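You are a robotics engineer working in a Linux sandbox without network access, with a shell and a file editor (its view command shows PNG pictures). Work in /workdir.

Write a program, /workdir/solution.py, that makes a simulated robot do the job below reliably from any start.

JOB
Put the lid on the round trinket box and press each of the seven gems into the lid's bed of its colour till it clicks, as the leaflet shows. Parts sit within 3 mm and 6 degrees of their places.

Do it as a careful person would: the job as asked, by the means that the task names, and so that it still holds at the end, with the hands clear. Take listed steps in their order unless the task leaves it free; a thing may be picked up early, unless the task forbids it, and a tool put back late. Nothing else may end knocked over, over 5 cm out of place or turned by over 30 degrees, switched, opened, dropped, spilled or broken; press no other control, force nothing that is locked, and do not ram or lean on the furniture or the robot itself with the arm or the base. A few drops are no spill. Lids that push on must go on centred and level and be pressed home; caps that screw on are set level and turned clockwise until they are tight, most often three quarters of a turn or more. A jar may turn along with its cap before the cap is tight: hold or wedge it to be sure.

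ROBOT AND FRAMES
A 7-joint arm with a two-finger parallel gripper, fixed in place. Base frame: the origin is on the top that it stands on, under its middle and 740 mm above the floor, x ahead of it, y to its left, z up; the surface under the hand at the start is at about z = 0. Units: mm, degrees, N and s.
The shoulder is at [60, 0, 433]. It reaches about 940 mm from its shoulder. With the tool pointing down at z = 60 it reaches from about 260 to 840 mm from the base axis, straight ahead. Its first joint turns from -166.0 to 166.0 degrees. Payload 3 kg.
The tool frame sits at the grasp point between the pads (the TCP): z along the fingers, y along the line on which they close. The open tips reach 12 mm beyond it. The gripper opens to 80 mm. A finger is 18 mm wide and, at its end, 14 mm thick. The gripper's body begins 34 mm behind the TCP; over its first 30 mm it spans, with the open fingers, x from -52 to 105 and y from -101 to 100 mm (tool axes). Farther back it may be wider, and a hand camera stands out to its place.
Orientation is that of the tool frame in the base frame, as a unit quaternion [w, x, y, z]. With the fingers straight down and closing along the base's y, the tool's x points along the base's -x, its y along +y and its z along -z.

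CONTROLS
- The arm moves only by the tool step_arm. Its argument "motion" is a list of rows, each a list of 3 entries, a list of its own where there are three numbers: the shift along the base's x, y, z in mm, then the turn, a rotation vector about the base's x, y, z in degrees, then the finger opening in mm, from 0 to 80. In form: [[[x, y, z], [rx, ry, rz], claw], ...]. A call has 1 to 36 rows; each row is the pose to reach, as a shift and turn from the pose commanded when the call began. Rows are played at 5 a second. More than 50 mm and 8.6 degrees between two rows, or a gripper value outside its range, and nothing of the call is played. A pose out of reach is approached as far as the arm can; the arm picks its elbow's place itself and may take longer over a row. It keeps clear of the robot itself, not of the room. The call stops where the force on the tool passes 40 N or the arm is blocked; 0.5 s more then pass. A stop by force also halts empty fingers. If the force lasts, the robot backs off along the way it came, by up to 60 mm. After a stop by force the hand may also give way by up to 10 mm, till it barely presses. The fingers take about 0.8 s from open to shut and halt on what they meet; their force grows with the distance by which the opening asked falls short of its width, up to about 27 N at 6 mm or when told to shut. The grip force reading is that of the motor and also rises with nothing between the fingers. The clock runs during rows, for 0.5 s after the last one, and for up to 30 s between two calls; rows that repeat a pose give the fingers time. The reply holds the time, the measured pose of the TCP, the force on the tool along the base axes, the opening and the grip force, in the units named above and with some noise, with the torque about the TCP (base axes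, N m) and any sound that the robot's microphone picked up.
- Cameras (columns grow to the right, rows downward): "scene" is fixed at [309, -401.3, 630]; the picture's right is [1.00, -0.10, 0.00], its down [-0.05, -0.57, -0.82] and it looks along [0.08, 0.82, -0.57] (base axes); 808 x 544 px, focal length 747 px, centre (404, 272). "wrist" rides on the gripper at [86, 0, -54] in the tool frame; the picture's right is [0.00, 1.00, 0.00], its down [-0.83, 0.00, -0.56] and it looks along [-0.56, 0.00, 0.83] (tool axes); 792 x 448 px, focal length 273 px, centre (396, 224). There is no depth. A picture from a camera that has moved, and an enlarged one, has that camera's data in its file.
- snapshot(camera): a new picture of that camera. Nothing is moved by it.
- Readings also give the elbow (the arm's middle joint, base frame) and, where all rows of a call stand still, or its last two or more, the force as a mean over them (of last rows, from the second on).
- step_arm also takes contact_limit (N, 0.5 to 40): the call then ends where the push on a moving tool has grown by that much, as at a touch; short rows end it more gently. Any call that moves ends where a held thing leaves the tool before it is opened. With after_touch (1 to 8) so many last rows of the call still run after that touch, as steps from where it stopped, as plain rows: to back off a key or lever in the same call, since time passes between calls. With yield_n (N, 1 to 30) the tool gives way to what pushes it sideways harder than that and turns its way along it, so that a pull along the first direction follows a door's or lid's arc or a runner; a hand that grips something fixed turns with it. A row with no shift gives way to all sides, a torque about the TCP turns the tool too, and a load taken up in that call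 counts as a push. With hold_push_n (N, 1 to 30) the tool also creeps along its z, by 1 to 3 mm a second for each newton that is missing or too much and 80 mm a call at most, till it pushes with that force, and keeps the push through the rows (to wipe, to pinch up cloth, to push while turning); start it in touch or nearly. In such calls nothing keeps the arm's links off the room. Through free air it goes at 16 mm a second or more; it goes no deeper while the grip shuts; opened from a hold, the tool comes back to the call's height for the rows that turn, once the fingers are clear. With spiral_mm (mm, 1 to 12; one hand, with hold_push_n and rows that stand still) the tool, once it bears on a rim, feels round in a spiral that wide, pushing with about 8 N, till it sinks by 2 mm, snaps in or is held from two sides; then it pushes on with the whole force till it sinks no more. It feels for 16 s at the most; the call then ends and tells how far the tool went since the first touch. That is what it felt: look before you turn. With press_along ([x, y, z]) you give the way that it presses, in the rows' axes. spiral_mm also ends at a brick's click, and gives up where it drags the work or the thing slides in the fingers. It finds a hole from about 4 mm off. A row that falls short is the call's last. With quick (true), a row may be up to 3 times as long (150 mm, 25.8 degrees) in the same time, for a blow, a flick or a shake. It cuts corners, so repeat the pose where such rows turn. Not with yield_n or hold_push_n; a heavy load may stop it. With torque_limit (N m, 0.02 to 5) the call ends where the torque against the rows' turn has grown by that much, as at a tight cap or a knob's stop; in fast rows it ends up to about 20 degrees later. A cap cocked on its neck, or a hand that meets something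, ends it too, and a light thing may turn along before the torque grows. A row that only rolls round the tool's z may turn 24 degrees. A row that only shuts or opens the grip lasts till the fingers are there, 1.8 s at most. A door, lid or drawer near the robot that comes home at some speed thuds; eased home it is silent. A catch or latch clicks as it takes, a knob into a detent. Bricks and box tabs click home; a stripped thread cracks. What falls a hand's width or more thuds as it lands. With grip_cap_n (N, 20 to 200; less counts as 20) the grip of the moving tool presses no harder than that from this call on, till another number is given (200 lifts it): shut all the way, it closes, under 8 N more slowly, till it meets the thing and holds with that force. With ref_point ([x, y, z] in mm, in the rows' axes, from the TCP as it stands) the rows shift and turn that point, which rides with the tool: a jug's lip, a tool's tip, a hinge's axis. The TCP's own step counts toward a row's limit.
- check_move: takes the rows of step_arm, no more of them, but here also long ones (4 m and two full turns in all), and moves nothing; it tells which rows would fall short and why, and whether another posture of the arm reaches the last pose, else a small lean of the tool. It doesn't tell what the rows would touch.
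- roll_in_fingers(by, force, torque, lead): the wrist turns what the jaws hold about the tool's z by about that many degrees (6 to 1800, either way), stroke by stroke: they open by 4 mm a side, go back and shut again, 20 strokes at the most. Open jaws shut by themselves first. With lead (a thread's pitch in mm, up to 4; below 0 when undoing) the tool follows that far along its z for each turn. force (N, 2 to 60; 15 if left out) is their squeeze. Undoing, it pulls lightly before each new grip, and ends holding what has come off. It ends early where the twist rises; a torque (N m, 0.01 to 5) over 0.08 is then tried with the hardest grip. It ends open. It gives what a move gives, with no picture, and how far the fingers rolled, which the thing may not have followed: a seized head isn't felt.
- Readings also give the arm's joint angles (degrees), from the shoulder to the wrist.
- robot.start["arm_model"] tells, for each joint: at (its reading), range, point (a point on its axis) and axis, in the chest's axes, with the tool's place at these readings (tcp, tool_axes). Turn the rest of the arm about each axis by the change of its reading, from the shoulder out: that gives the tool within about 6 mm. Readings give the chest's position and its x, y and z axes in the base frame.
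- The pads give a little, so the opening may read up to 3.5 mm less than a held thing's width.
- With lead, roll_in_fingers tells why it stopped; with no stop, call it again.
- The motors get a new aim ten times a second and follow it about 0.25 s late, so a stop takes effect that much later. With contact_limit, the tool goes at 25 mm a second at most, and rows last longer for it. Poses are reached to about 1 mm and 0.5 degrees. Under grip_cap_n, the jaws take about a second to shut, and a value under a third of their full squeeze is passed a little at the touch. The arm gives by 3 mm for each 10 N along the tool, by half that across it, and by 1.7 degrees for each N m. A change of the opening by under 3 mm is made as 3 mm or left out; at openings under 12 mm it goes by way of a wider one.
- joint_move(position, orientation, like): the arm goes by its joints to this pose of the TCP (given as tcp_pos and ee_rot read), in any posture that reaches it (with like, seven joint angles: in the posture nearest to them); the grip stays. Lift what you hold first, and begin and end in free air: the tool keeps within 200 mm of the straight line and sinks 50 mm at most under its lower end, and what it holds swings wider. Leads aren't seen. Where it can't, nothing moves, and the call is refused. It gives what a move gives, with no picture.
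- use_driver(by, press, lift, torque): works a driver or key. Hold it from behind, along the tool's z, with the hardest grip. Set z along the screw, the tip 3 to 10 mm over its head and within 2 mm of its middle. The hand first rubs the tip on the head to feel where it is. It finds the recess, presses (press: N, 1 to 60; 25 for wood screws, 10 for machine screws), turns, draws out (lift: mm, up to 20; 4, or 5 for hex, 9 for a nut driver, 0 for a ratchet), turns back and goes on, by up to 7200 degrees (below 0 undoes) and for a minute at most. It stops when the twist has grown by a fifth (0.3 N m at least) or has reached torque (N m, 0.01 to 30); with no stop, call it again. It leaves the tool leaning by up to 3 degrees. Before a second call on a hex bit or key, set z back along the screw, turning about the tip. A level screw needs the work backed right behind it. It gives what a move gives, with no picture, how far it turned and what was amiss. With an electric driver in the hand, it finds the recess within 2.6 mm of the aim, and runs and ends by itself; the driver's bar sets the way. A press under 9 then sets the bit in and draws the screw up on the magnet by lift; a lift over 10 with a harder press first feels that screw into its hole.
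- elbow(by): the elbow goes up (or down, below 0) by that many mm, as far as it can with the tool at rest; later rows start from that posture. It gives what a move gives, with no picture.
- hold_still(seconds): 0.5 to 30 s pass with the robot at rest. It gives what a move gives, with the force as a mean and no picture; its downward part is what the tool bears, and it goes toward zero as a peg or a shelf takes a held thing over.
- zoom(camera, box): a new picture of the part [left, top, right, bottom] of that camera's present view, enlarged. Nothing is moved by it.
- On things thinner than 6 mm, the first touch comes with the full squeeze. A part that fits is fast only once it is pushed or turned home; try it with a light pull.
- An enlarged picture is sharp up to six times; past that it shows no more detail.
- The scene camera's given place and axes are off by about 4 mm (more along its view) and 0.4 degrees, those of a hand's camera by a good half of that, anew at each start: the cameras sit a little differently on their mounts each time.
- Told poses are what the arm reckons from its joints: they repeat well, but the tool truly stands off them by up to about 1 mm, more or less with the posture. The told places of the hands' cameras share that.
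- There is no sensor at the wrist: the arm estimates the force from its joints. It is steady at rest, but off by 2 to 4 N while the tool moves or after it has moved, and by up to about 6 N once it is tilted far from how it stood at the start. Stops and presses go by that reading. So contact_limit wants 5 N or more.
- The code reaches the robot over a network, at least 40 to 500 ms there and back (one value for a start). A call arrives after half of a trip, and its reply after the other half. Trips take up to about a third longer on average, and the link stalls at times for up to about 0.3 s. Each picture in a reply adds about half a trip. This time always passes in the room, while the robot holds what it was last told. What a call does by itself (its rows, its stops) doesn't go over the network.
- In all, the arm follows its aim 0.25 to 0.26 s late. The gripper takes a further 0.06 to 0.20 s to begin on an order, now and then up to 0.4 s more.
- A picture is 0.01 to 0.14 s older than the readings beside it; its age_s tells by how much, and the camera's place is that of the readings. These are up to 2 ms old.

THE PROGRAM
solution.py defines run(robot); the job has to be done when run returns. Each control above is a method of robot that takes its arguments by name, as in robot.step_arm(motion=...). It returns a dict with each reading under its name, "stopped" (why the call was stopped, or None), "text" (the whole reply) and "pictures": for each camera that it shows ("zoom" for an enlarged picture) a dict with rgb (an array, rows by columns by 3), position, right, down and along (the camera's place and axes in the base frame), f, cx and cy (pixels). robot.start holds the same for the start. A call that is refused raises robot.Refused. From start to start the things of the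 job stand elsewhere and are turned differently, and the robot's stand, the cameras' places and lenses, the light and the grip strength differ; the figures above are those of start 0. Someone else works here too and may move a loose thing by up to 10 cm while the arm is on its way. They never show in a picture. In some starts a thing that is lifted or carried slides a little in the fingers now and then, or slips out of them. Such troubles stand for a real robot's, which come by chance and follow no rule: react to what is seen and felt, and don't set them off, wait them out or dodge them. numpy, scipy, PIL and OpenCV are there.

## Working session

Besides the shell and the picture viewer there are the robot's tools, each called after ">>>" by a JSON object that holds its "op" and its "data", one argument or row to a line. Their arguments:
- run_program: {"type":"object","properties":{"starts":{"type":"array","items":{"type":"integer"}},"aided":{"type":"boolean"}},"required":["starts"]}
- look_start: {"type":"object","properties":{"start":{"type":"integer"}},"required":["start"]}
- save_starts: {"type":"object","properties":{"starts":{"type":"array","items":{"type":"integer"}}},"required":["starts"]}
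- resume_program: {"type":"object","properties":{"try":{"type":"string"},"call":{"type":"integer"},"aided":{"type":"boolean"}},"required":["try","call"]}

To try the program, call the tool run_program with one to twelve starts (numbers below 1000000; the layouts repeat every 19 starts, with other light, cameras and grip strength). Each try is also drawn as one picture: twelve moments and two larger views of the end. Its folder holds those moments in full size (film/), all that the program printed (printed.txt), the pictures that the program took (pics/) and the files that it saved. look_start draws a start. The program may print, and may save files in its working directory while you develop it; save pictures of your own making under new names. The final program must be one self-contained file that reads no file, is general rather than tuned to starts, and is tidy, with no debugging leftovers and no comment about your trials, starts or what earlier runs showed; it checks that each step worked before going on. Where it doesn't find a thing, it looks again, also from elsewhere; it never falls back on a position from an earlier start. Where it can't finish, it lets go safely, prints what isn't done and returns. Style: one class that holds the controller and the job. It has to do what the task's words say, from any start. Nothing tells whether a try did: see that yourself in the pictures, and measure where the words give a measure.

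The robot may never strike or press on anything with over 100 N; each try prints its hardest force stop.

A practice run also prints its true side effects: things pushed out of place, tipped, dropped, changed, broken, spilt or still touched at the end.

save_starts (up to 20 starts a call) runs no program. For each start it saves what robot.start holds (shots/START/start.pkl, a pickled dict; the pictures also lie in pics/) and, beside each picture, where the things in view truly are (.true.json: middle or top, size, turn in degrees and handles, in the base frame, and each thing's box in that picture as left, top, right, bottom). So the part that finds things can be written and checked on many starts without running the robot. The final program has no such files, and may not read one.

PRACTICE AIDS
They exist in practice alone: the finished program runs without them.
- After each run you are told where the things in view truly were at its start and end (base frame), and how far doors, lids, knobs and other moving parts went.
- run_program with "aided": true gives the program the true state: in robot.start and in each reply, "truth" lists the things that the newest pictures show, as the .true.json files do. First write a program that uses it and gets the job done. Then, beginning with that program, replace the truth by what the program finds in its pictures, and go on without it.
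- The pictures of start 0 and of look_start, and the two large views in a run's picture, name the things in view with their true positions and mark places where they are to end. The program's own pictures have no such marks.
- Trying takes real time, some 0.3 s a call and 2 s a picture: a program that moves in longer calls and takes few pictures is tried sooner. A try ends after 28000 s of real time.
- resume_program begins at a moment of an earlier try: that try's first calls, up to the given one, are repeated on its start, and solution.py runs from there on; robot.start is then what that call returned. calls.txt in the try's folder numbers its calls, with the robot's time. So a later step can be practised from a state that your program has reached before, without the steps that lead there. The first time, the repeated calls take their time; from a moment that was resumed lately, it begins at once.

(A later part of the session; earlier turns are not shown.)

```bash
cd /workdir && sed -n 860,1250p solution.py
```

```text
        spots = (np.array([[2, 1, 1], [1, 2, 1], [1, 1, 2]]) / 4) @ corners
        areas = np.linalg.norm(np.cross(corners[:, 1] - corners[:, 0], corners[:, 2] - corners[:, 0]), axis=1)
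        votes, total = np.zeros(len(HUES)), 1e-6
        for view in views:
            eye = apply(inverse(frame), view["camera"][:3, 3])
            facing = np.maximum((unit(eye - spots[:, 0]) * hull.equations[:, :3]).sum(1), 0) * areas
            facing[hull.equations[:, 2] < -0.9] = 0
            if eye[2] < GIRDLE:
                facing[flat_hull(shape["setting"], eye)[1](corners.mean(1))] = 0
            colour = self.sample(view, self.tones(view), apply(frame, spots))[..., 1:]
            weight = facing[:, None] * (np.linalg.norm(colour, axis=2) > 0.35)
            nearest = np.abs(wrap(np.nan_to_num(bearing(colour))[..., None] - list(HUES.values()))).argmin(2)
            votes += np.bincount(nearest.ravel(), weight.ravel(), len(HUES))
            total += weight.sum()
        return (list(HUES)[votes.argmax()], votes.max() / total) if total > 150 else (None, 1.0)

    def gem_guesses(self, views, planes, shape, tries, margin):
        """Fits of a shape from the attitudes that suit the planes best, as (score, colour, pose, share)."""
        rotations = ATTITUDES[::36] if shape is ROUND else ATTITUDES
        places, misfit = self.fill_planes(shape, rotations, *planes)
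        limit = misfit.min() + margin
        for _ in range(tries):
            best = misfit.argmin()
            if misfit[best] > limit:
                break
            misfit[(rotations * rotations[best]).sum((1, 2)) > 2.75] = np.inf
            start = pose(places[best], rotations[best])
            frame, share = self.fit(partial(gem_edges, shape), start, views, 1.8, [3, 3, 3, 15, 15, 15])
            colour, purity = self.stone_colour(shape, frame, views)
            if shape is ROUND and colour in ("red", None):
                colour = "pink"
            loose = self.fill_planes(shape, frame[None, :3, :3], *planes)[1][0]
            skin = apply(frame, shape["skin"])
            ground = self.ground(skin)
            afloat = (skin[:, 2] - ground).min() - 0.6
            length = np.mean([len(gem_edges(shape, apply(inverse(frame), view["camera"][:3, 3]))[0]) for view in views])
            score = (1.5 * share - 0.5) * length / 200 - 0.5 * min(loose, 0.6) + 0.2 * purity
            score -= 0.3 * (shape_of(colour) is not shape)
            if (skin[:, 2] - ground).max() > 9:
                sunk = -afloat - (BED_DEPTH if ground.any() else 0)
                yield score - 0.2 * np.clip(max(afloat, sunk) - 1, 0, 2), colour, frame, share

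    def recognise_gem(self, views, place):
        """The colour and pose of the gem near the place, however it lies, and how sure that is, from 0 to 1."""
        by_lid = np.linalg.norm((place - self.lid[:3, 3])[:2]) < LID_RADIUS + 10
        outlines = [self.tangent_planes(views, place, floors) for floors in ((False, True) if by_lid else (False,))]
        found = [(-np.inf, None, None, 0.0)]
        for tries, margin in ((4, 0.2), (16, 1.0)):
            if max(found, key=lambda guess: guess[0])[3] < 0.65:
                found += [guess for planes in outlines if planes is not None for shape in (DROP, ROUND)
                          for guess in self.gem_guesses(views, planes, shape, tries, margin)]
        _, colour, frame, share = max(found, key=lambda guess: guess[0])
        return colour, frame, share

    # ---------------------------------------------------------------- finding the things

    def read_overviews(self, pictures, middle):
        """Find the box, the lid, the boards and the leaflet in pictures from high up; False if one does not show."""
        self.balance_white([self.view_of(picture) for picture in pictures])
        views = [self.view_of(picture) for picture in pictures]
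        box, box_score = self.search("box", views, middle, 330, 5, [0])
        lid_level = box[:3, 3] + UP * (BOARD[2] + LID_HEIGHT)
        lid, lid_score = self.search("lid", views, lid_level, 350, 7, np.arange(0, 360, 12))
        boards = []
        for _ in range(2):
            taken = [board[:3, 3] for board, _ in boards]
            boards.append(self.search("board", views, box[:3, 3], 330, 7, np.arange(0, 180, 5), taken))
        boards.sort(key=lambda found: -np.linalg.norm((found[0] - lid)[:2, 3]))
        if min(box_score, lid_score, boards[0][1]) < 0.65:
            return False
        grey = apply(boards[0][0], grid(*[np.linspace(-70, 70, 15)] * 2, [BOARD[2]]))[None]
        self.cast += np.nanmedian([self.sample(view, self.tones(view), grey)[0, :, 1:] for view in views], (0, 1))
        self.overviews = [self.view_of(picture) for picture in pictures]
        leaflet, _ = self.search("leaflet", self.overviews, box[:3, 3], 300, 12, np.arange(0, 360, 4))
        leaflet, leaflet_score = self.polish("leaflet", self.overviews, leaflet, [80, 5, 0, 0, 0, 2])
        if leaflet_score < 0.65:
            return False
        self.box, self.lid, self.leaflet = box, lid, leaflet
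        self.boards = [board for board, score in boards if score > 0.6]
        square = bearing(self.boards[0][:3, 0])
        square += 90 * np.round(wrap(bearing(leaflet[:3, 0]) - square) / 90)
        self.row = level_pose(*self.boards[0][:3, 3], square)
        return True

    def find_workplace(self):
        """Look down from high up on the place that the scene camera faces, then on places round about."""
        scene = self.told_camera(self.robot.start["pictures"]["scene"])
        middle = scene[:3, 3] - scene[:3, 2] * scene[2, 3] / scene[2, 2]
        azimuth, radius = bearing(middle - SHOULDER), np.clip(np.linalg.norm((middle - SHOULDER)[:2]), 400, 600)
        self.move(shifted(self.tool, UP * max(0, 400 - self.tool[2, 3])), 40)
        for swing_by, further in ((0, 0), (0, -60), (25, 0), (-25, 0), (55, 0), (-55, 0)):
            middle = SHOULDER * [1, 1, 0] + heading(azimuth + swing_by) * (radius + further)
            pictures = []
            for side in (270, 100):
                self.travel(pose(middle + UP * 420, tool_axes(azimuth + swing_by + side, 15)))
                pictures.append(self.robot.snapshot(camera="wrist")["pictures"]["wrist"])
            if self.read_overviews(pictures, middle):
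                return True
        return False

    def locate_box(self):
        """Measure the open box from all round, which also tells how the camera sits on the hand."""
        for attempt in range(4):
            if attempt:
                views = self.looks(self.box[:3, 3] + UP * BOX_HEIGHT, 170, 370, [(110, 70), (270, 70)])
                self.box = self.search("box", views, self.box[:3, 3], 160, 4, [0])[0] if views else self.box
            views = self.looks(self.box[:3, 3] + UP * BOX_HEIGHT, 72, 230, [(110, 62), (190, 62), (270, 62), (340, 62)])
            if len(views) > 2:
                box, _ = self.search("box", views, self.box[:3, 3], 12, 2, [0])
                box, share = self.fit(box_edges, box, views, 3.0, [10, 10, 0.3, 0.1, 0.1, 0.1], calibrate=True)
                if share > 0.8:
                    self.box = box
                    return True
        return False

    def lid_edges(self, eye):
        return lid_edges(eye, self.seated)

    def lid_is_on(self):
        return (self.lid is not None and abs(self.lid[2, 3] - LID_SEATED) < 2.0
                and angle_between(self.lid[:3, 2], UP) < 2.0)

    def locate_lid(self):
        """Measure the lid from all round, however it lies; look for it from higher up if it has moved."""
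        last = self.lid
        afield = apply(self.row, [(-390, -10, 0), (-200, -170, 0), (0, -100, 0)])
        for middle in [None, last[:3, 3], self.box[:3, 3], *afield]:
            if middle is not None:
                views = self.looks(middle, 170, 370, [(110, 70), (270, 70)])
                found = [self.search("lid", views, middle * [1, 1, 0] + UP * z, 160, 6, np.arange(0, 360, 10))
                         for z in (LID_HEIGHT + 3, 42, LID_SEATED + 3) if views]
                self.lid = max(found + [(last, 0.45)], key=lambda f: f[1])[0]
            views = self.looks(self.lid[:3, 3], 72, 230, [(110, 62), (290, 62)] + [(200, 62)] * (middle is not None))
            for spread in (None, [8, 8, 8, 6, 6, 8], [20, 20, 25, 35, 35, 15]) if views else ():
                guess = self.polish("lid", views, self.lid, spread)[0] if spread else self.lid
                lid, share = max((self.fit(self.lid_edges, guess, views, reach, [10, 10, 10, 6, 6, 10], brightness=0.1)
                                  for reach in (2.5, 5)), key=lambda f: f[1])
                if share > 0.55:
                    self.lid = lid
                    self.box = pose(lid[:3, 3] * [1, 1, 0]) if self.lid_is_on() else self.box
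                    return True
        self.lid = last
        return False

    def middle_of(self, colour):
        return apply(self.gems[colour], shape_of(colour)["middle"])

    def missing(self):
        return [colour for colour in ORDER if colour not in self.gems and colour not in self.seated]

    def examine(self, places):
        """Look closely at the gems at the places; one whose stone is hidden is taken for a missing one."""
        self.unknown, hidden = list(places), []
        while self.unknown and len(self.missing()) > len(hidden):
            views = self.looks(self.unknown[0], 25, 160, [(115, 56), (225, 40), (335, 56)])
            colour, frame, share = self.recognise_gem(views, self.unknown.pop(0))
            if share > 0.55 and colour is None:
                hidden.append(frame)
            elif share > 0.55 and colour not in self.seated:
                self.gems[colour] = frame
                self.guesses.pop(colour, None)
            elif share > 0.3:
                self.guesses[colour] = frame
        self.gems.update(zip([colour for colour in self.missing() if shape_of(colour) is DROP], hidden))
        self.unknown = []

    def survey(self, middle, radius):
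        """Bring the list of loose gems up to date for the part of the table round the middle."""
        views = self.looks(middle, radius, 2.2 * radius, [(110, 68), (190, 72), (280, 68)])
        if len(views) < 2:
            return
        for i, board in enumerate(self.boards):
            if np.linalg.norm((board[:3, 3] - middle)[:2]) < radius - 100:
                yaws = bearing(board[:3, 0]) + np.arange(-3, 4)
                better, score = self.search("board", views, board[:3, 3], 8, 2, yaws)
                self.boards[i] = better if score > 0.7 else board
        spots = self.gem_spots(views, middle, radius + 30)
        for colour in list(self.gems):
            place = self.middle_of(colour)
            rest = [spot for spot in spots if np.linalg.norm((spot - place)[:2]) > 11]
            if len(rest) == len(spots) and np.linalg.norm((place - middle)[:2]) < radius:
                del self.gems[colour]
            spots = rest
        beds = [apply(self.lid @ BEDS[colour], shape_of(colour)["middle"] + 3 * UP) for colour in self.missing()]
        self.examine(spots + [bed for bed in beds if np.linalg.norm((bed - middle)[:2]) < radius - 40])

    # ---------------------------------------------------------------- taking and letting go

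    def pick_up(self, grasp):
        """Lower the open fingers to the grasp and shut them; False if they met something first, or hold nothing."""
        if self.feel(grasp, 3.0) and gap_between(self.tool, grasp) > 2.5:
            return False
        if not self.grip(0):
            self.grip(0)
        return self.holding()

    def setbacks(self, grasps):
        """How often grasps like each of these have failed."""
        return sum((np.linalg.norm((grasps - failed)[:, :3, 3], axis=1) < 12)
                   & (np.linalg.norm(rotvec_of(grasps @ inverse(failed)), axis=1) < 18)
                   for failed in self.failed_grasps)

    def holds_width(self, width):
        return self.holding() and abs(self.reading["grip_width"] + PAD_GIVE - width) < 2.5

    def let_go(self, spread=9.0):
        """Stop pushing, open the fingers and draw them back."""
        push = self.reading.get("mean force", self.reading["force"])[2]
        if push > 8:
            self.move(shifted(self.tool, UP * 0.3 * (push - 5)))
        if self.opening == 0:
            self.grip(min(80.0, max(self.reading["grip_width"] + spread, 24.0)))
        self.load = None
        self.move(shifted(self.tool, 10 * UP - 22 * self.tool[:3, 2]), 10.0)

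    def accept(self, frame, share):
        """Trust a pose that a picture bears out, or one that was doubted before and then measured anew."""
        trusted = share > 0.55 or self.doubted is not None and gap_between(frame, self.doubted) < 1.5
        self.doubted = None if trusted else frame
        return trusted

    # ---------------------------------------------------------------- the lid

    def confirm_lid(self, freedom):
        """Check in one picture that the lid is where it is thought to be, and correct its pose."""
        view = self.close_up(self.around(self.lid[:3, 3], 70))
        lid, share = self.fit(self.lid_edges, self.lid, [view], 2.5, freedom, brightness=0.1)
        if share > 0.55:
            self.lid = lid
        return self.accept(self.lid, share)

    def lid_place(self):
        """Where the lid belongs: on the box, with the red bed toward the leaflet."""
        return level_pose(*self.box[:2, 3], LID_SEATED, bearing(self.row[:3, 0]))

    def take_lid(self, place):
        """Take the lid by its knob, to bring it to the place; gives its pose in the tool frame, or None."""
        holds = np.array([h["tool"] for h in LID_HOLDS])
        grasps, ends = self.lid @ holds, place @ holds
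        opening = 40.0 if self.lid_is_on() else 56.0
        room = np.min([self.clearance(part, opening, ["lid"])
                       for part in (grasps, shifted(grasps, UP * 50), shifted(ends, UP * 15))], 0)
        outward = unit((self.lid[:3, 3] - SHOULDER) * [1, 1, 0])
        aside = outward * max(0.0, 300 - (self.lid[:3, 3] - SHOULDER) @ outward)
        cost = (np.minimum(self.strain(shifted(grasps, aside)), 20) + np.minimum(self.strain(ends), 3)
                + 0.2 * np.maximum(12 - room, 0) + [h["cost"] for h in LID_HOLDS] + self.setbacks(grasps))
        best = np.argmin(cost + np.where(room > 0, 0, 50 - 10 * room))
        self.opening = opening
        above = shifted(grasps[best] @ pose(-75 * UP), 1.3 * aside)
        if self.travel(above) and self.move(grasps[best] @ pose(-24 * UP), 15.0, 2):
            if not self.confirm_lid([3, 3, 0.3, 0.5, 0.5, 4]):
                return None
            if self.pick_up(self.lid @ holds[best]) and self.holds_width(2 * KNOB_RADIUS):
                return inverse(self.tool) @ self.lid
        self.failed_grasps.append(grasps[best])
        return None

    def lift_lid(self, held):
        """Raise the lid till it clears the box, moving toward the box if it starts far from it."""
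        lid = self.tool @ held
        way = (self.box - lid)[:3, 3] * [1, 1, 0]
        self.move(shifted(self.tool, UP * 6), 3.0, 0)
        nearer = unit(way) * np.clip(np.linalg.norm(way) - 145, 0, 60)
        self.move(shifted(self.tool, nearer + UP * max(0, LID_SEATED + 16 - lid[2, 3])), 12.0)

    def lay_lid(self, held):
        """Carry the lid over the box, measure both, lower it and press it home; False if that was not possible."""
        over = shifted(self.lid_place(), UP * 22) @ inverse(held)
        self.play(self.arc(self.tool, over @ pose([-35, 0, 0]), 20.0), 2)
        if not self.holding():
            return False
        rim = self.close_up(self.around(self.box[:3, 3] + UP * BOX_HEIGHT, 80))
        box, share = self.fit(box_edges, self.box, [rim], 3.0, [1.5, 1.5, 0.1, 0.1, 0.1, 0.1])
        self.lid, self.load = self.tool @ held, None
        if share < 0.6 or not self.confirm_lid([1.5, 1.5, 1.5, 2, 2, 3]):
            return False
        self.box = box if gap_between(box, self.box) > 1.5 else self.box
        home = self.lid_place() @ inverse(self.lid) @ self.tool
        self.move(shifted(home, UP * 14), 10.0, 3)
        self.feel(shifted(home, -UP * 6), 1.5)
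        if self.holding() and self.tool[2, 3] > home[2, 3] + 3:
            self.push(15, spiral_mm=6)
        if not self.holding() or abs(self.tool[2, 3] - home[2, 3]) > 3.5:
            return False
        self.push(12)
        self.push(22)
        return True

    def lay_lid_aside(self, held):
        """Lay the lid flat on the bare table."""
        self.lid, self.load = None, apply(held, LID_BODY)
        self.lift_lid(held)
        for spot in self.free_spots()[:40:4]:
            ends = pose(spot + UP * LID_HEIGHT, turn(np.outer(np.arange(0, 360, 10), UP))) @ inverse(held)
            end = ends[np.argmin(self.strain(ends) + angle_between(ends[:, :3, 0], self.tool[:3, 0]) / 200)]
            if not self.holding() or self.travel(shifted(end, UP * (LID_SEATED + 5))):
                break
        if self.holding():
            self.feel(shifted(self.tool, -UP * ((self.tool @ held)[2, 3] - LID_HEIGHT + 4)), 4.0)

    def close_box(self):
        """Get the lid onto the box, wherever either has got to; True once it is seen to be on."""
        for _ in range(8):
            if not self.locate_lid():
                return False
            if self.lid_is_on() and self.lid_pressed:
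                return True
            held, in_doubt = self.take_lid(self.lid_place()), False
            if held is not None:
                self.load = apply(held, LID_BODY)
                self.lift_lid(held)
                self.lid_pressed = self.holding() and angle_between(held[:3, 2], -UP) < 6 and self.lay_lid(held)
                in_doubt = self.holding() and not self.lid_pressed
                if in_doubt:
                    self.lay_lid_aside(held)
                lid = self.tool @ held
                below = level_pose(*lid[:2, 3], min(lid[2, 3], 45), bearing(lid[:3, 0]))
                self.lid = self.lid_place() if self.lid_pressed else below
            self.let_go(28.0)
            if in_doubt:
                self.locate_box()
        return False

    def drag_lid(self, shift, spin):
        """Take the knob of the closed box, ease the lid off the rim, shift and turn it, and press it home again."""
        held = self.take_lid(nudged(self.lid, np.r_[shift, spin]))
        if held is not None:
            slack = 2 * UP + LID_PLAY * shift / max(np.linalg.norm(shift), 5)
            goal = nudged(self.lid, np.r_[shift + slack, spin]) @ inverse(held)
            self.move(shifted(self.tool, 2 * UP))
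            for _ in range(3):
                if not self.holding() or self.move(goal, 4.0, contact_limit=22):
                    break
            self.move(shifted(self.tool, -slack))
            if self.holding():
                self.push(12)
            self.lid = self.tool @ held
            self.box = pose(self.lid[:3, 3] * [1, 1, 0])
        self.let_go(12.0)

    def draw_box(self, spot):
        """Bring the closed box to a spot, with the lid facing as in the leaflet; True once it is seen there."""
        for tries_left in (3, 2, 1, 0):
            shift, spin = spot - self.box[:3, 3], UP * rotvec_of(self.lid_place() @ inverse(self.lid))
            if np.linalg.norm(shift) < 5 and np.linalg.norm(spin) < 2.5:
                return True
            if tries_left:
                self.drag_lid(shift, spin)
            if not (tries_left and self.close_box()):
                return False

    def restore_box(self):
        """Square the lid, and bring the box back if it was drawn aside."""
        if self.draw_box((self.box if self.box_home is None else self.box_home)[:3, 3]):
            self.box_home = None

    # ---------------------------------------------------------------- taking a gem

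    def find_gem(self, colour, near):
        """Look for a gem where it was last known to be, then ever further afield; at last go by an unsure sighting."""
        places = [near, self.row[:3, 3], self.box[:3, 3]] + list(apply(self.row, [
            (-20, -180, 0), (-250, -200, 0), (140, -10, 0), (140, -180, 0), (-360, -10, 0), (-90, 50, 0)]))
        for place in places + places[:3]:
            if colour not in self.gems:
                self.survey(place * [1, 1, 0], 160)
        if colour not in self.gems and colour in self.guesses:
            self.gems[colour] = self.guesses[colour]
        return colour in self.gems

    def settled(self, colour):
        """The gem's pose, laid square if it all but rests on its base or a flat side."""
        frame, middle = self.gems[colour], pose(self.middle_of(colour))
        faces = np.vstack([-UP, shape_of(colour)["sides"]]) @ frame[:3, :3].T
        error = swing(faces[faces[:, 2].argmin()], -UP)
        return middle @ pose(rotation=turn(error)) @ inverse(middle) @ frame if np.linalg.norm(error) < 6 else frame

    def confirm_gem(self, colour):
        """Check in one picture that the gem lies where it is thought to, and correct its pose."""
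        middle = self.middle_of(colour)
        view = self.close_up(self.around(middle, 25))
        frame, share = self.fit(partial(gem_edges, shape_of(colour)), self.gems[colour], [view], 2.0,
                                [2, 2, 0.05, 0.1, 0.1, 5], pose(middle))
        if share > 0.55:
            self.gems[colour] = frame
        return self.accept(self.gems[colour], share) or colour in self.guesses

    @staticmethod
    def rest_costs(shape, holds):
        """For each hold and lean: how poorly the gem would come to rest, and the height at which to let go."""
        down = -tool_axes(0.0, *LEANS.T)[:, 2]
        gravity = np.einsum("nij,lj->nli", holds[:, :3, :3], down)
```

```bash
cd /workdir && sed -n 1250,1623p solution.py
```

```text
        gravity = np.einsum("nij,lj->nli", holds[:, :3, :3], down)
        gem_depth = (gravity @ shape["skin"].T).max(2) - np.einsum("nli,ni->nl", gravity, holds[:, :3, 3])
        hand_depth = np.max([(grid(*box.T) @ down.T).max(0) + (0.5 if i < 4 else 5.0)
                             for i, box in enumerate(hand_boxes(30.0))], 0)
        fall = np.maximum(hand_depth - gem_depth, 0)
        foot = (unit(gravity * [1, 1, 0]) @ (shape["outline"](-1.0) - 0.55 * shape["middle"]).T).max(2)
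        tipping = angle_between(gravity, -UP) / np.degrees(np.arctan2(np.maximum(foot, 6), 7.0))
        askew = np.degrees(np.arccos(np.clip((gravity @ shape["sides"].T).max(2), -1, 1)))
        cost = np.where(tipping < 0.75, 80 * tipping, 150 + askew) + 3 * fall + np.abs(LEANS) @ [0.2, 0.6]
        return np.where(fall < 8, cost, np.inf), gem_depth + fall

    def pinches(self, colour):
        """Holds that only pinch the gem's middle, from any side, and leave it to turn in the fingers."""
        gem, middle = self.gems[colour], self.middle_of(colour)
        skin = apply(gem, shape_of(colour)["skin"]) - middle
        floor = max(skin[:, 2].min(), self.ground(middle) - middle[2] + 0.5)
        holds = []
        for axes in tool_axes(*grid(np.arange(0, 360, 10), [-20, -10, 0, 15, 30, 45], [-7, 0, 7]).T):
            spread = skin @ axes[:, 1]
            corner = np.abs(axes[2, :2]) @ [9, np.ptp(spread) / 2 + 19]
            depth = min(5.0, (floor + corner + 1.2) / axes[2, 2])
            pinch = hold(axes[:, 1], axes[:, 2], middle + axes[:, 1] * (spread.min() + spread.max()) / 2,
                         depth, np.ptp(spread), 170 - 12 * depth + np.ptp(spread))
            holds += [dict(pinch, tool=inverse(gem) @ pinch["tool"])] if depth > -1 else []
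        return holds

    def hold_options(self, colour):
        """Holds with what each costs, for seating the gem or else standing it up; some come at it askew."""
        shape, gem = shape_of(colour), self.gems[colour]
        regular = [h for h in shape["holds"] if (gem @ h["tool"])[2, 2] < -0.55]
        holds = regular + self.pinches(colour)
        tools = np.array([h["tool"] for h in holds])
        seating = np.where([h["seats"] for h in holds], 0.0, np.inf)
        if shape is DROP:
            seating += 25 * self.strain(self.lid @ BEDS[colour] @ tools)
        purpose = np.minimum(seating, 90 + self.rest_costs(shape, tools)[0].min(1))
        return [dict(h, grasp=h["tool"] @ PADS @ pose(rotation=turn([skew, 0, 0])) @ inverse(PADS),
                     seats=seating[i] < np.inf, cost=h["cost"] + purpose[i] + 2.5 * abs(skew))
                for i, h in enumerate(holds)
                for skew in ((0, 7, -7, 14, -14) if i < len(regular) and not h["sink"] else (0,))]

    def choose_hold(self, colour):
        """The best hold that the arm can reach and that there is room for; or None."""
        options = self.hold_options(colour)
        grasps = self.gems[colour] @ np.array([option["grasp"] for option in options])
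        slant, roll = angle_between(grasps[:, :3, 2], -UP), np.abs(90 - angle_between(grasps[:, :3, 1], UP))
        cost = np.array([option["cost"] for option in options]) + 0.2 * slant + 0.6 * roll
        cost += 25 * np.maximum(self.strain(grasps), self.strain(grasps @ pose(-40 * UP)))
        cost += np.where((roll < 26) & (self.setbacks(grasps) < 2), 70 * self.setbacks(grasps), np.inf)
        best, least = None, np.inf
        for i in np.argsort(cost):
            if cost[i] >= least:
                break
            opening = options[i]["width"] + 9
            if self.clearance(grasps[i:i + 1], opening, [colour])[0] > 0.4:
                way = np.concatenate([grasps[i] @ pose(-np.outer([0, 6, 14, 26, 40], UP)),
                                      shifted(grasps[i], np.outer([12, 25], UP))])
                room = self.clearance(way, opening, [colour]).min()
                total = cost[i] + 12 * max(0.0, 3 - room - options[i]["sink"])
                if room > 0.4 and total < least:
                    best, least = options[i], total
        return best

    def take_gem(self, colour, choice):
        """Take a gem and lift it clear; gives its pose in the tool frame, or None."""
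        self.opening = choice["width"] + 9
        if not self.travel(self.gems[colour] @ choice["grasp"] @ pose(-40 * UP)):
            self.failed_grasps.append(self.gems[colour] @ choice["grasp"])
            return None
        if not self.confirm_gem(colour):
            return None
        grasp = self.gems[colour] @ choice["grasp"]
        self.move(grasp @ pose(-20 * UP), 10.0)
        if not self.pick_up(shifted(grasp, -UP * choice["sink"])):
            self.failed_grasps.append(grasp)
            self.let_go()
            return None
        gem = self.gems.pop(colour)
        held = shifted(inverse(choice["tool"]), (inverse(self.tool) @ grasp)[:3, 3] * [1, 0, 1])
        if choice["sink"] and self.holds_width(GEM_WIDTH):
            # Squeezed from end to end, a lying teardrop may roll up onto its tip.
            standing = turn(swing(gem[:3, 1], -UP)) @ gem[:3, :3]
            held = inverse(self.tool) @ pose(gem[:3, 3] + 9.2 * UP, standing)
            held[1, 3] = 0.0
        self.load = apply(held, shape_of(colour)["skin"])
        self.move(shifted(self.tool, UP * 25), 8.0)
        return held

    # ---------------------------------------------------------------- freeing a gem that cannot be gripped

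    def box_shifts(self, colour):
        """Level shifts that take the box away from a gem and have a free way, the shortest first."""
        q = grid([35, 60, 90, 120], [0, 25, -25, 50, -50])
        shifts = heading(bearing(self.box[:3, 3] - self.middle_of(colour)) + q[:, 1]) * q[:, :1]
        points = np.vstack([self.obstacles(["box", "lid"] + self.seated)[0]]
                           + [apply(board, board_border(0, 0, 5)) for board in self.boards])
        paths = self.box[:3, 3] + shifts[:, None] * np.linspace(0, 1, 7)[:, None]
        gaps = np.linalg.norm((paths[:, :, None] - points[points[:, 2] < 80])[..., :2], axis=-1)
        free = np.all(gaps >= np.minimum(gaps[:, :1] - 0.5, LID_RADIUS + 8), (1, 2))
        return shifts[free & (self.bareness(paths[:, -1] + 55 * unit(shifts), 15) > 0.4)]

    def make_room(self, colour):
        """Draw the box aside if that frees a gem which lies beside it; True if that was tried."""
        box, lid, middle = self.box, self.lid, self.middle_of(colour)
        if middle[2] > BOX_HEIGHT or np.linalg.norm((middle - box[:3, 3])[:2]) > 190:
            return False
        for shift in self.box_shifts(colour):
            self.box, self.lid = (shifted(frame, shift - 8 * unit(shift)) for frame in (box, lid))
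            choice = self.choose_hold(colour)
            self.box, self.lid = box, lid
            if choice is not None:
                self.box_home = box if self.box_home is None else self.box_home
                self.draw_box(box[:3, 3] + shift)
                return gap_between(self.box, box) > 10
        return False

    def ways_out(self, colour, lengths):
        """Level shifts that take a gem past its neighbours to a more open place, the best first."""
        middle = self.middle_of(colour)
        points = self.obstacles([colour])[0]
        points = points[(points[:, 2] > middle[2] - 4) & (np.linalg.norm(points - middle, axis=1) < 200)]
        q = grid(np.arange(0, 360, 15), lengths)
        shifts = heading(q[:, 0]) * q[:, 1:]
        paths = middle + shifts[:, None] * np.linspace(0, 1.2, 13)[:, None]
        gaps = np.linalg.norm((paths[:, :, None] - points)[..., :2], axis=-1)
        nearest, steps = gaps.min(2, initial=200), np.diff(self.ground(paths), axis=1)
        free = (nearest.min(1) > np.minimum(nearest[:, 0] - 2, 10)) & np.all((steps <= 0) & (steps > -10), 1)
        crowding = np.log(np.exp(-gaps[:, 10] / 30).sum(1) + 1) + q[:, 1] / 150
        return [shifts[i] for i in np.argsort(crowding) if free[i]]

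    def strokes(self, colour, bite, run_up):
        """Strokes of the shut fingertips that pass so deep under the gem's top: (pose at the gem, start, end)."""
        top = np.r_[self.middle_of(colour)[:2], apply(self.gems[colour], shape_of(colour)["skin"])[:, 2].max()]
        axes = tool_axes(*grid(np.arange(0, 360, 15), [-20, -10, 0, 5, 10, 20, 35], [-24, -12, 0, 12, 24]).T)
        tips = top - bite * UP + np.vstack([np.zeros(3), ring(7 + bite / 2, 0, 8)])
        tools = pose(tips[:, None] - FINGERTIP * axes[:, :, 2], axes).reshape(-1, 4, 4)
        cost = (angle_between(tools[:, :3, 2], -UP) + 15 * self.strain(tools) + 40 * self.setbacks(tools)
                + np.repeat(np.linalg.norm((tips - top)[:, :2], axis=1), len(axes)))
        cost[self.clearance(tools, 0, [colour]) < 0.5] = np.inf
        tools = tools[np.argsort(cost)[:min(150, np.isfinite(cost).sum())]]
        for shift in self.ways_out(colour, [18, 30, 50, 80] if run_up else [18, 28]) if len(tools) else ():
            starts, ends = shifted(tools, -run_up * unit(shift)), shifted(tools, shift - 0.6 * run_up * unit(shift))
            room = self.clearance(starts, 0, [] if run_up else [colour])
            for part in (ends, (starts + ends) / 2, shifted(starts, 20 * UP)):
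                room = np.minimum(room, self.clearance(part, 0, [colour]))
            for i in np.nonzero((room > 0.5) & np.isfinite(self.strain(starts) + self.strain(ends)))[0][:1]:
                yield tools[i], starts[i], ends[i]

    def slide_gem(self, colour):
        """Push a hemmed-in gem from behind, or else drag it by its top; gives where it was sent, or None."""
        self.grip(0)
        for bite, run_up, options in ((6, 32, {"contact_limit": 14}), (0, 0, {"hold_push_n": 6})):
            for tool, start, end in itertools.islice(self.strokes(colour, bite, run_up), 3):
                self.failed_grasps.append(tool)
                if self.travel(shifted(start, UP * 20)):
                    self.feel(start if run_up else shifted(start, -UP * 4), 2.0)
                    self.move(shifted(self.tool, (end - start)[:3, 3]), 4.0, **options)
                    place = self.middle_of(colour) + (self.tool - tool + 0.6 * (tool - start))[:3, 3] * [1, 1, 0]
                    self.move(shifted(self.tool, UP * 25), 8.0)
                    return place
        return None

    # ---------------------------------------------------------------- putting a gem down to take it anew

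    def bareness(self, spots, radius):
        """How much of the table round each spot showed as bare wood from high up, from 0 to 1."""
        wood = [self.sample(view, self.likeness(view, "wood"), spots[:, None] + ring(radius, 0, 12))
                for view in self.overviews]
        return np.nanmean(wood + [np.full((len(spots), 12), 0.5)], (0, 2))

    def free_spots(self):
        """Places on the bare table before the box with room to turn the hand, the best first."""
        spots = apply(self.row, grid(np.arange(-340, 111, 15), np.arange(-210, -139, 10), [0]))
        points = np.vstack([self.obstacles(())[0]] + [apply(board, board_border(0, 0)) for board in self.boards])
        gap = np.linalg.norm((spots[:, None] - points[points[:, 2] < 150])[..., :2], axis=2).min(1)
        reach = np.linalg.norm((spots - SHOULDER)[:, :2], axis=1)
        score = np.minimum(gap, 135) + 150 * self.bareness(spots, 60) - 0.3 * np.abs(reach - 530)
        return spots[np.argsort(-score)]

    def put_down(self, colour, held):
        """Lower the gem onto the bare table, upright if the hand can lean far enough."""
        costs, heights = self.rest_costs(shape_of(colour), inverse(held)[None])
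        lean, height = LEANS[costs.argmin()], heights[0, costs.argmin()]
        for spot in self.free_spots()[:40:4]:
            ends = pose(spot + UP * height, tool_axes(np.arange(0, 360, 10), *lean))
            gems = ends @ held
            upright = gems[0, 2, 2] > 0.6
            facing = bearing(gems[:, :3, 1 if upright else 2]) - bearing(spot - SHOULDER)
            awkward = np.abs(wrap(2 * (facing - 135))) / 4 if upright else np.abs(wrap(facing - 200))
            room = self.clearance(shifted(ends, UP * 14), 36)
            cost = 0.5 * awkward + 60 * self.strain(ends) + 10 * np.maximum(12 - room, 0)
            if cost.min() < np.inf and self.travel(shifted(ends[cost.argmin()], UP * 14)) or not self.holding():
                break
        if self.holding():
            self.feel(shifted(self.tool, -UP * max(0, self.tool[2, 3] - height + 3)), 2.0)

    # ---------------------------------------------------------------- seating a gem

    def gem_in_hand(self, colour, held):
        """Measure how the gem sits in the fingers; None if that cannot be made out."""
        shape = shape_of(colour)
        view = self.close_up(self.around(apply(self.tool @ held, shape["middle"]), 25), at_load=True)
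        sight = view["tool"] @ pose(PADS[:3, 3], turn(swing(UP, PADS[:3, 3] - self.told_mount[:3, 3])))
        fits = []
        for tilt, (x, z) in itertools.product((0, 14, -14), ((0, 0), (0, 2.5), (0, -2.5), (3, 0), (-3, 0))):
            start = view["tool"] @ PADS @ pose([x, 0, z], turn([0, tilt, 0])) @ inverse(PADS) @ held
            frame, share = self.fit(partial(gem_edges, shape), start, [view], 2.0, [2, 0.5, 0.2, 2, 4, 2], sight)
            fits.append((share - 0.015 * np.hypot(x, z) - 0.004 * abs(tilt), inverse(view["tool"]) @ frame))
            if fits[0][0] > 0.7:
                break
        share, found = max(fits, key=lambda f: f[0])
        return found if share > 0.5 else None

    def seat_pose(self, colour, held):
        """The tool's pose with the gem home in its bed; the round gem may be turned any way."""
        turns = np.arange(0, 360, 360 if shape_of(colour) is DROP else 3)
        homes = self.lid @ BEDS[colour] @ pose(rotation=turn(np.outer(turns, UP))) @ inverse(held)
        return homes[np.argmin(angle_between(homes[:, :3, 0], self.tool[:3, 0]) + 200 * self.strain(homes))]

    def push_in(self, home):
        """Lower the gem into its bed, feeling for it if need be, and push; True if it went in."""
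        self.sounds = []
        self.move(shifted(home, UP * (BED_DEPTH + 3)), 10.0, 3)
        if self.holding():
            self.feel(shifted(home, -UP * 3), 1.0)
        if self.holding() and not self.clicked() and self.tool[2, 3] > home[2, 3] + 3.0:
            self.push(20, spiral_mm=4)
        if self.holding() and not self.clicked() and self.tool[2, 3] < home[2, 3] + 3.0:
            self.push(25)
        return self.clicked() or self.holding() and self.tool[2, 3] < home[2, 3] + 1.5

    def seat_gem(self, colour, held):
        """Bring the gem over its bed, measure both and push it in; True if it went in."""
        for _ in range(4):
            if not self.holding() or not self.travel(shifted(self.seat_pose(colour, held), UP * 32)):
                break
            if not self.confirm_lid([3, 3, 0.05, 0.1, 0.1, 4]):
                if self.locate_lid() and self.lid_is_on():
                    continue
                break
            held = self.gem_in_hand(colour, held)
            if held is None or angle_between(held[:3, 2], -UP) > 9 or held[2, 3] < FINGERTIP + 2.5:
                break
            if self.push_in(self.seat_pose(colour, held)):
                return True
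            self.move(shifted(self.tool, UP * 12), 4.0)
        return False

    def lies_in_bed(self, colour):
        """True if the loose gem has dropped square into its own bed."""
        off = inverse(self.lid @ BEDS[colour]) @ self.gems[colour]
        askew = np.linalg.norm(rotvec_of(off)) if shape_of(colour) is DROP else angle_between(off[:3, 2], UP)
        middle = shape_of(colour)["middle"]
        return np.linalg.norm((apply(off, middle) - middle)[:2]) < 2 and off[2, 3] < BED_DEPTH and askew < 10

    def press_gem(self, colour):
        """Press on a gem that sits in its bed, with the shut fingertips; True if it clicks or is home."""
        ends = self.lid @ BEDS[colour] @ pose([0, 0.6 * shape_of(colour)["middle"][1], GEM_HEIGHT + FINGERTIP],
                                              tool_axes(np.arange(0.0, 360.0, 30.0)))
        end = ends[np.argmin(self.strain(ends) + np.maximum(2 - self.clearance(ends, 0, [colour]), 0))]
        self.sounds, height = [], np.inf
        self.grip(0)
        if self.travel(shifted(end, UP * 14)) and self.feel(shifted(end, -UP * 3), 2.0):
            self.press(12, 20, 28)
            height = self.tool[2, 3] - end[2, 3]
        self.move(shifted(self.tool, UP * 35), 10.0)
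        self.grip(40)
        return self.clicked() or height < 0.5

    def carry_gem(self, colour, choice):
        """Take a gem and seat it, or else put it down; gives whether it is seated, and where it was let go."""
        place = self.middle_of(colour)
        held = self.take_gem(colour, choice)
        if held is None:
            return False, place
        done = choice["seats"] and self.holds_width(GEM_WIDTH) and self.seat_gem(colour, held)
        if self.holding() and not done:
            self.put_down(colour, held)
        place = apply(self.tool @ held, shape_of(colour)["middle"])
        place[2] = self.ground(place) + 8
        self.let_go()
        return done and (self.clicked() or self.press_gem(colour)), place

    def set_gem(self, colour):
        """Get one gem into its bed, however it lies and whatever befalls it on the way."""
        near, pressed = self.row[:3, 3], False
        for _ in range(20):
            if not (self.lid_is_on() or self.close_box()) or not self.find_gem(colour, near):
                return False
            near, self.gems[colour] = self.middle_of(colour), self.settled(colour)
            pressed = not pressed and self.lies_in_bed(colour)
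            choice = None if pressed else self.choose_hold(colour)
            if pressed:
                done = self.press_gem(colour)
            elif choice is not None:
                done, near = self.carry_gem(colour, choice)
            elif self.make_room(colour):
                done = False
            else:
                done, near = False, self.slide_gem(colour)
            if near is None:
                return False
            self.gems.pop(colour, None)
            self.guesses.pop(colour, None)
            if done:
                self.seated.append(colour)
                return True
            if np.linalg.norm((near - self.lid[:3, 3])[:2]) < LID_RADIUS + 30:
                self.locate_lid()
            self.examine([near])
        return False

    # ---------------------------------------------------------------- the job

    def is_home(self, colour, views):
        """True if the views show a gem of that colour square and deep in its bed."""
        bed = self.lid @ BEDS[colour]
        fits = [self.fit(partial(seated_edges, colour), shifted(bed, UP * z), views, 1.5, [1, 1, 2, 1, 1, 1])
                for z in (0, 2)]
        frame, share = max(fits, key=lambda f: f[1])
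        seen = self.stone_colour(shape_of(colour), frame, views)[0]
        return share > 0.45 and gap_between(frame, bed) < 1.4 and (seen == colour or colour == "pink")

    def check_gems(self):
        """Look the lid over; a gem that is not seen home in its bed no longer counts as seated."""
        views = self.looks(self.lid[:3, 3], 72, 200, [(110, 55), (200, 55), (290, 55)])
        if len(views) > 1:
            self.lid = self.fit(self.lid_edges, self.lid, views, 2.0, [2, 2, 2, 1, 1, 2], brightness=0.1)[0]
            self.seated = [colour for colour in self.seated if self.is_home(colour, views)]

    def release(self):
        """Set down whatever is still held, and take the hand clear."""
        if self.holding():
            self.feel(shifted(self.tool, -UP * (self.tool[2, 3] - 10)), 4.0)
            self.let_go(20.0)
        self.load = None
        self.move(self.eased(shifted(self.tool, UP * max(0, 200 - self.tool[2, 3]))))

    def attempt(self, step, *arguments):
        """Run a step; if it breaks off, free the hand and count it as failed."""
        try:
            return step(*arguments)
        except (self.robot.Refused, RuntimeError, ValueError) as error:
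            print(f"{step.__name__} broke off: {error}")
            self.release()
            return False

    def work(self):
        """Close the box and seat the gems in the leaflet's order, then go over what the last look finds amiss."""
        if not (self.attempt(self.find_workplace) and self.attempt(self.locate_box)):
            return
        for rounds_left in (4, 3, 2, 1, 0):
            if not self.attempt(self.close_box):
                continue
            self.attempt(self.restore_box)
            if self.seated:
                self.attempt(self.check_gems)
            left = [colour for colour in ORDER if colour not in self.seated]
            if not left or not rounds_left:
                return
            for colour in left:
                self.attempt(self.set_gem, colour)

    def run(self):
        self.work()
        self.release()
        undone = [] if self.lid_is_on() else ["the lid is not on the box"]
        undone += [] if self.box_home is None else ["the box is not back in its place"]
        undone += [f"the {colour} gem is not in its bed" for colour in ORDER if colour not in self.seated]
        print(f"Not done: {'; '.join(undone)}." if undone else "The lid is on and all seven gems are in their beds.")


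def run(robot):
    JewelBox(robot).run()
```

```bash
cd /workdir && cp solution.py bak/final_v2.py && python -c "import ast,sys; ast.parse(open('solution.py').read()); print('ok')"
```

```text
ok
```

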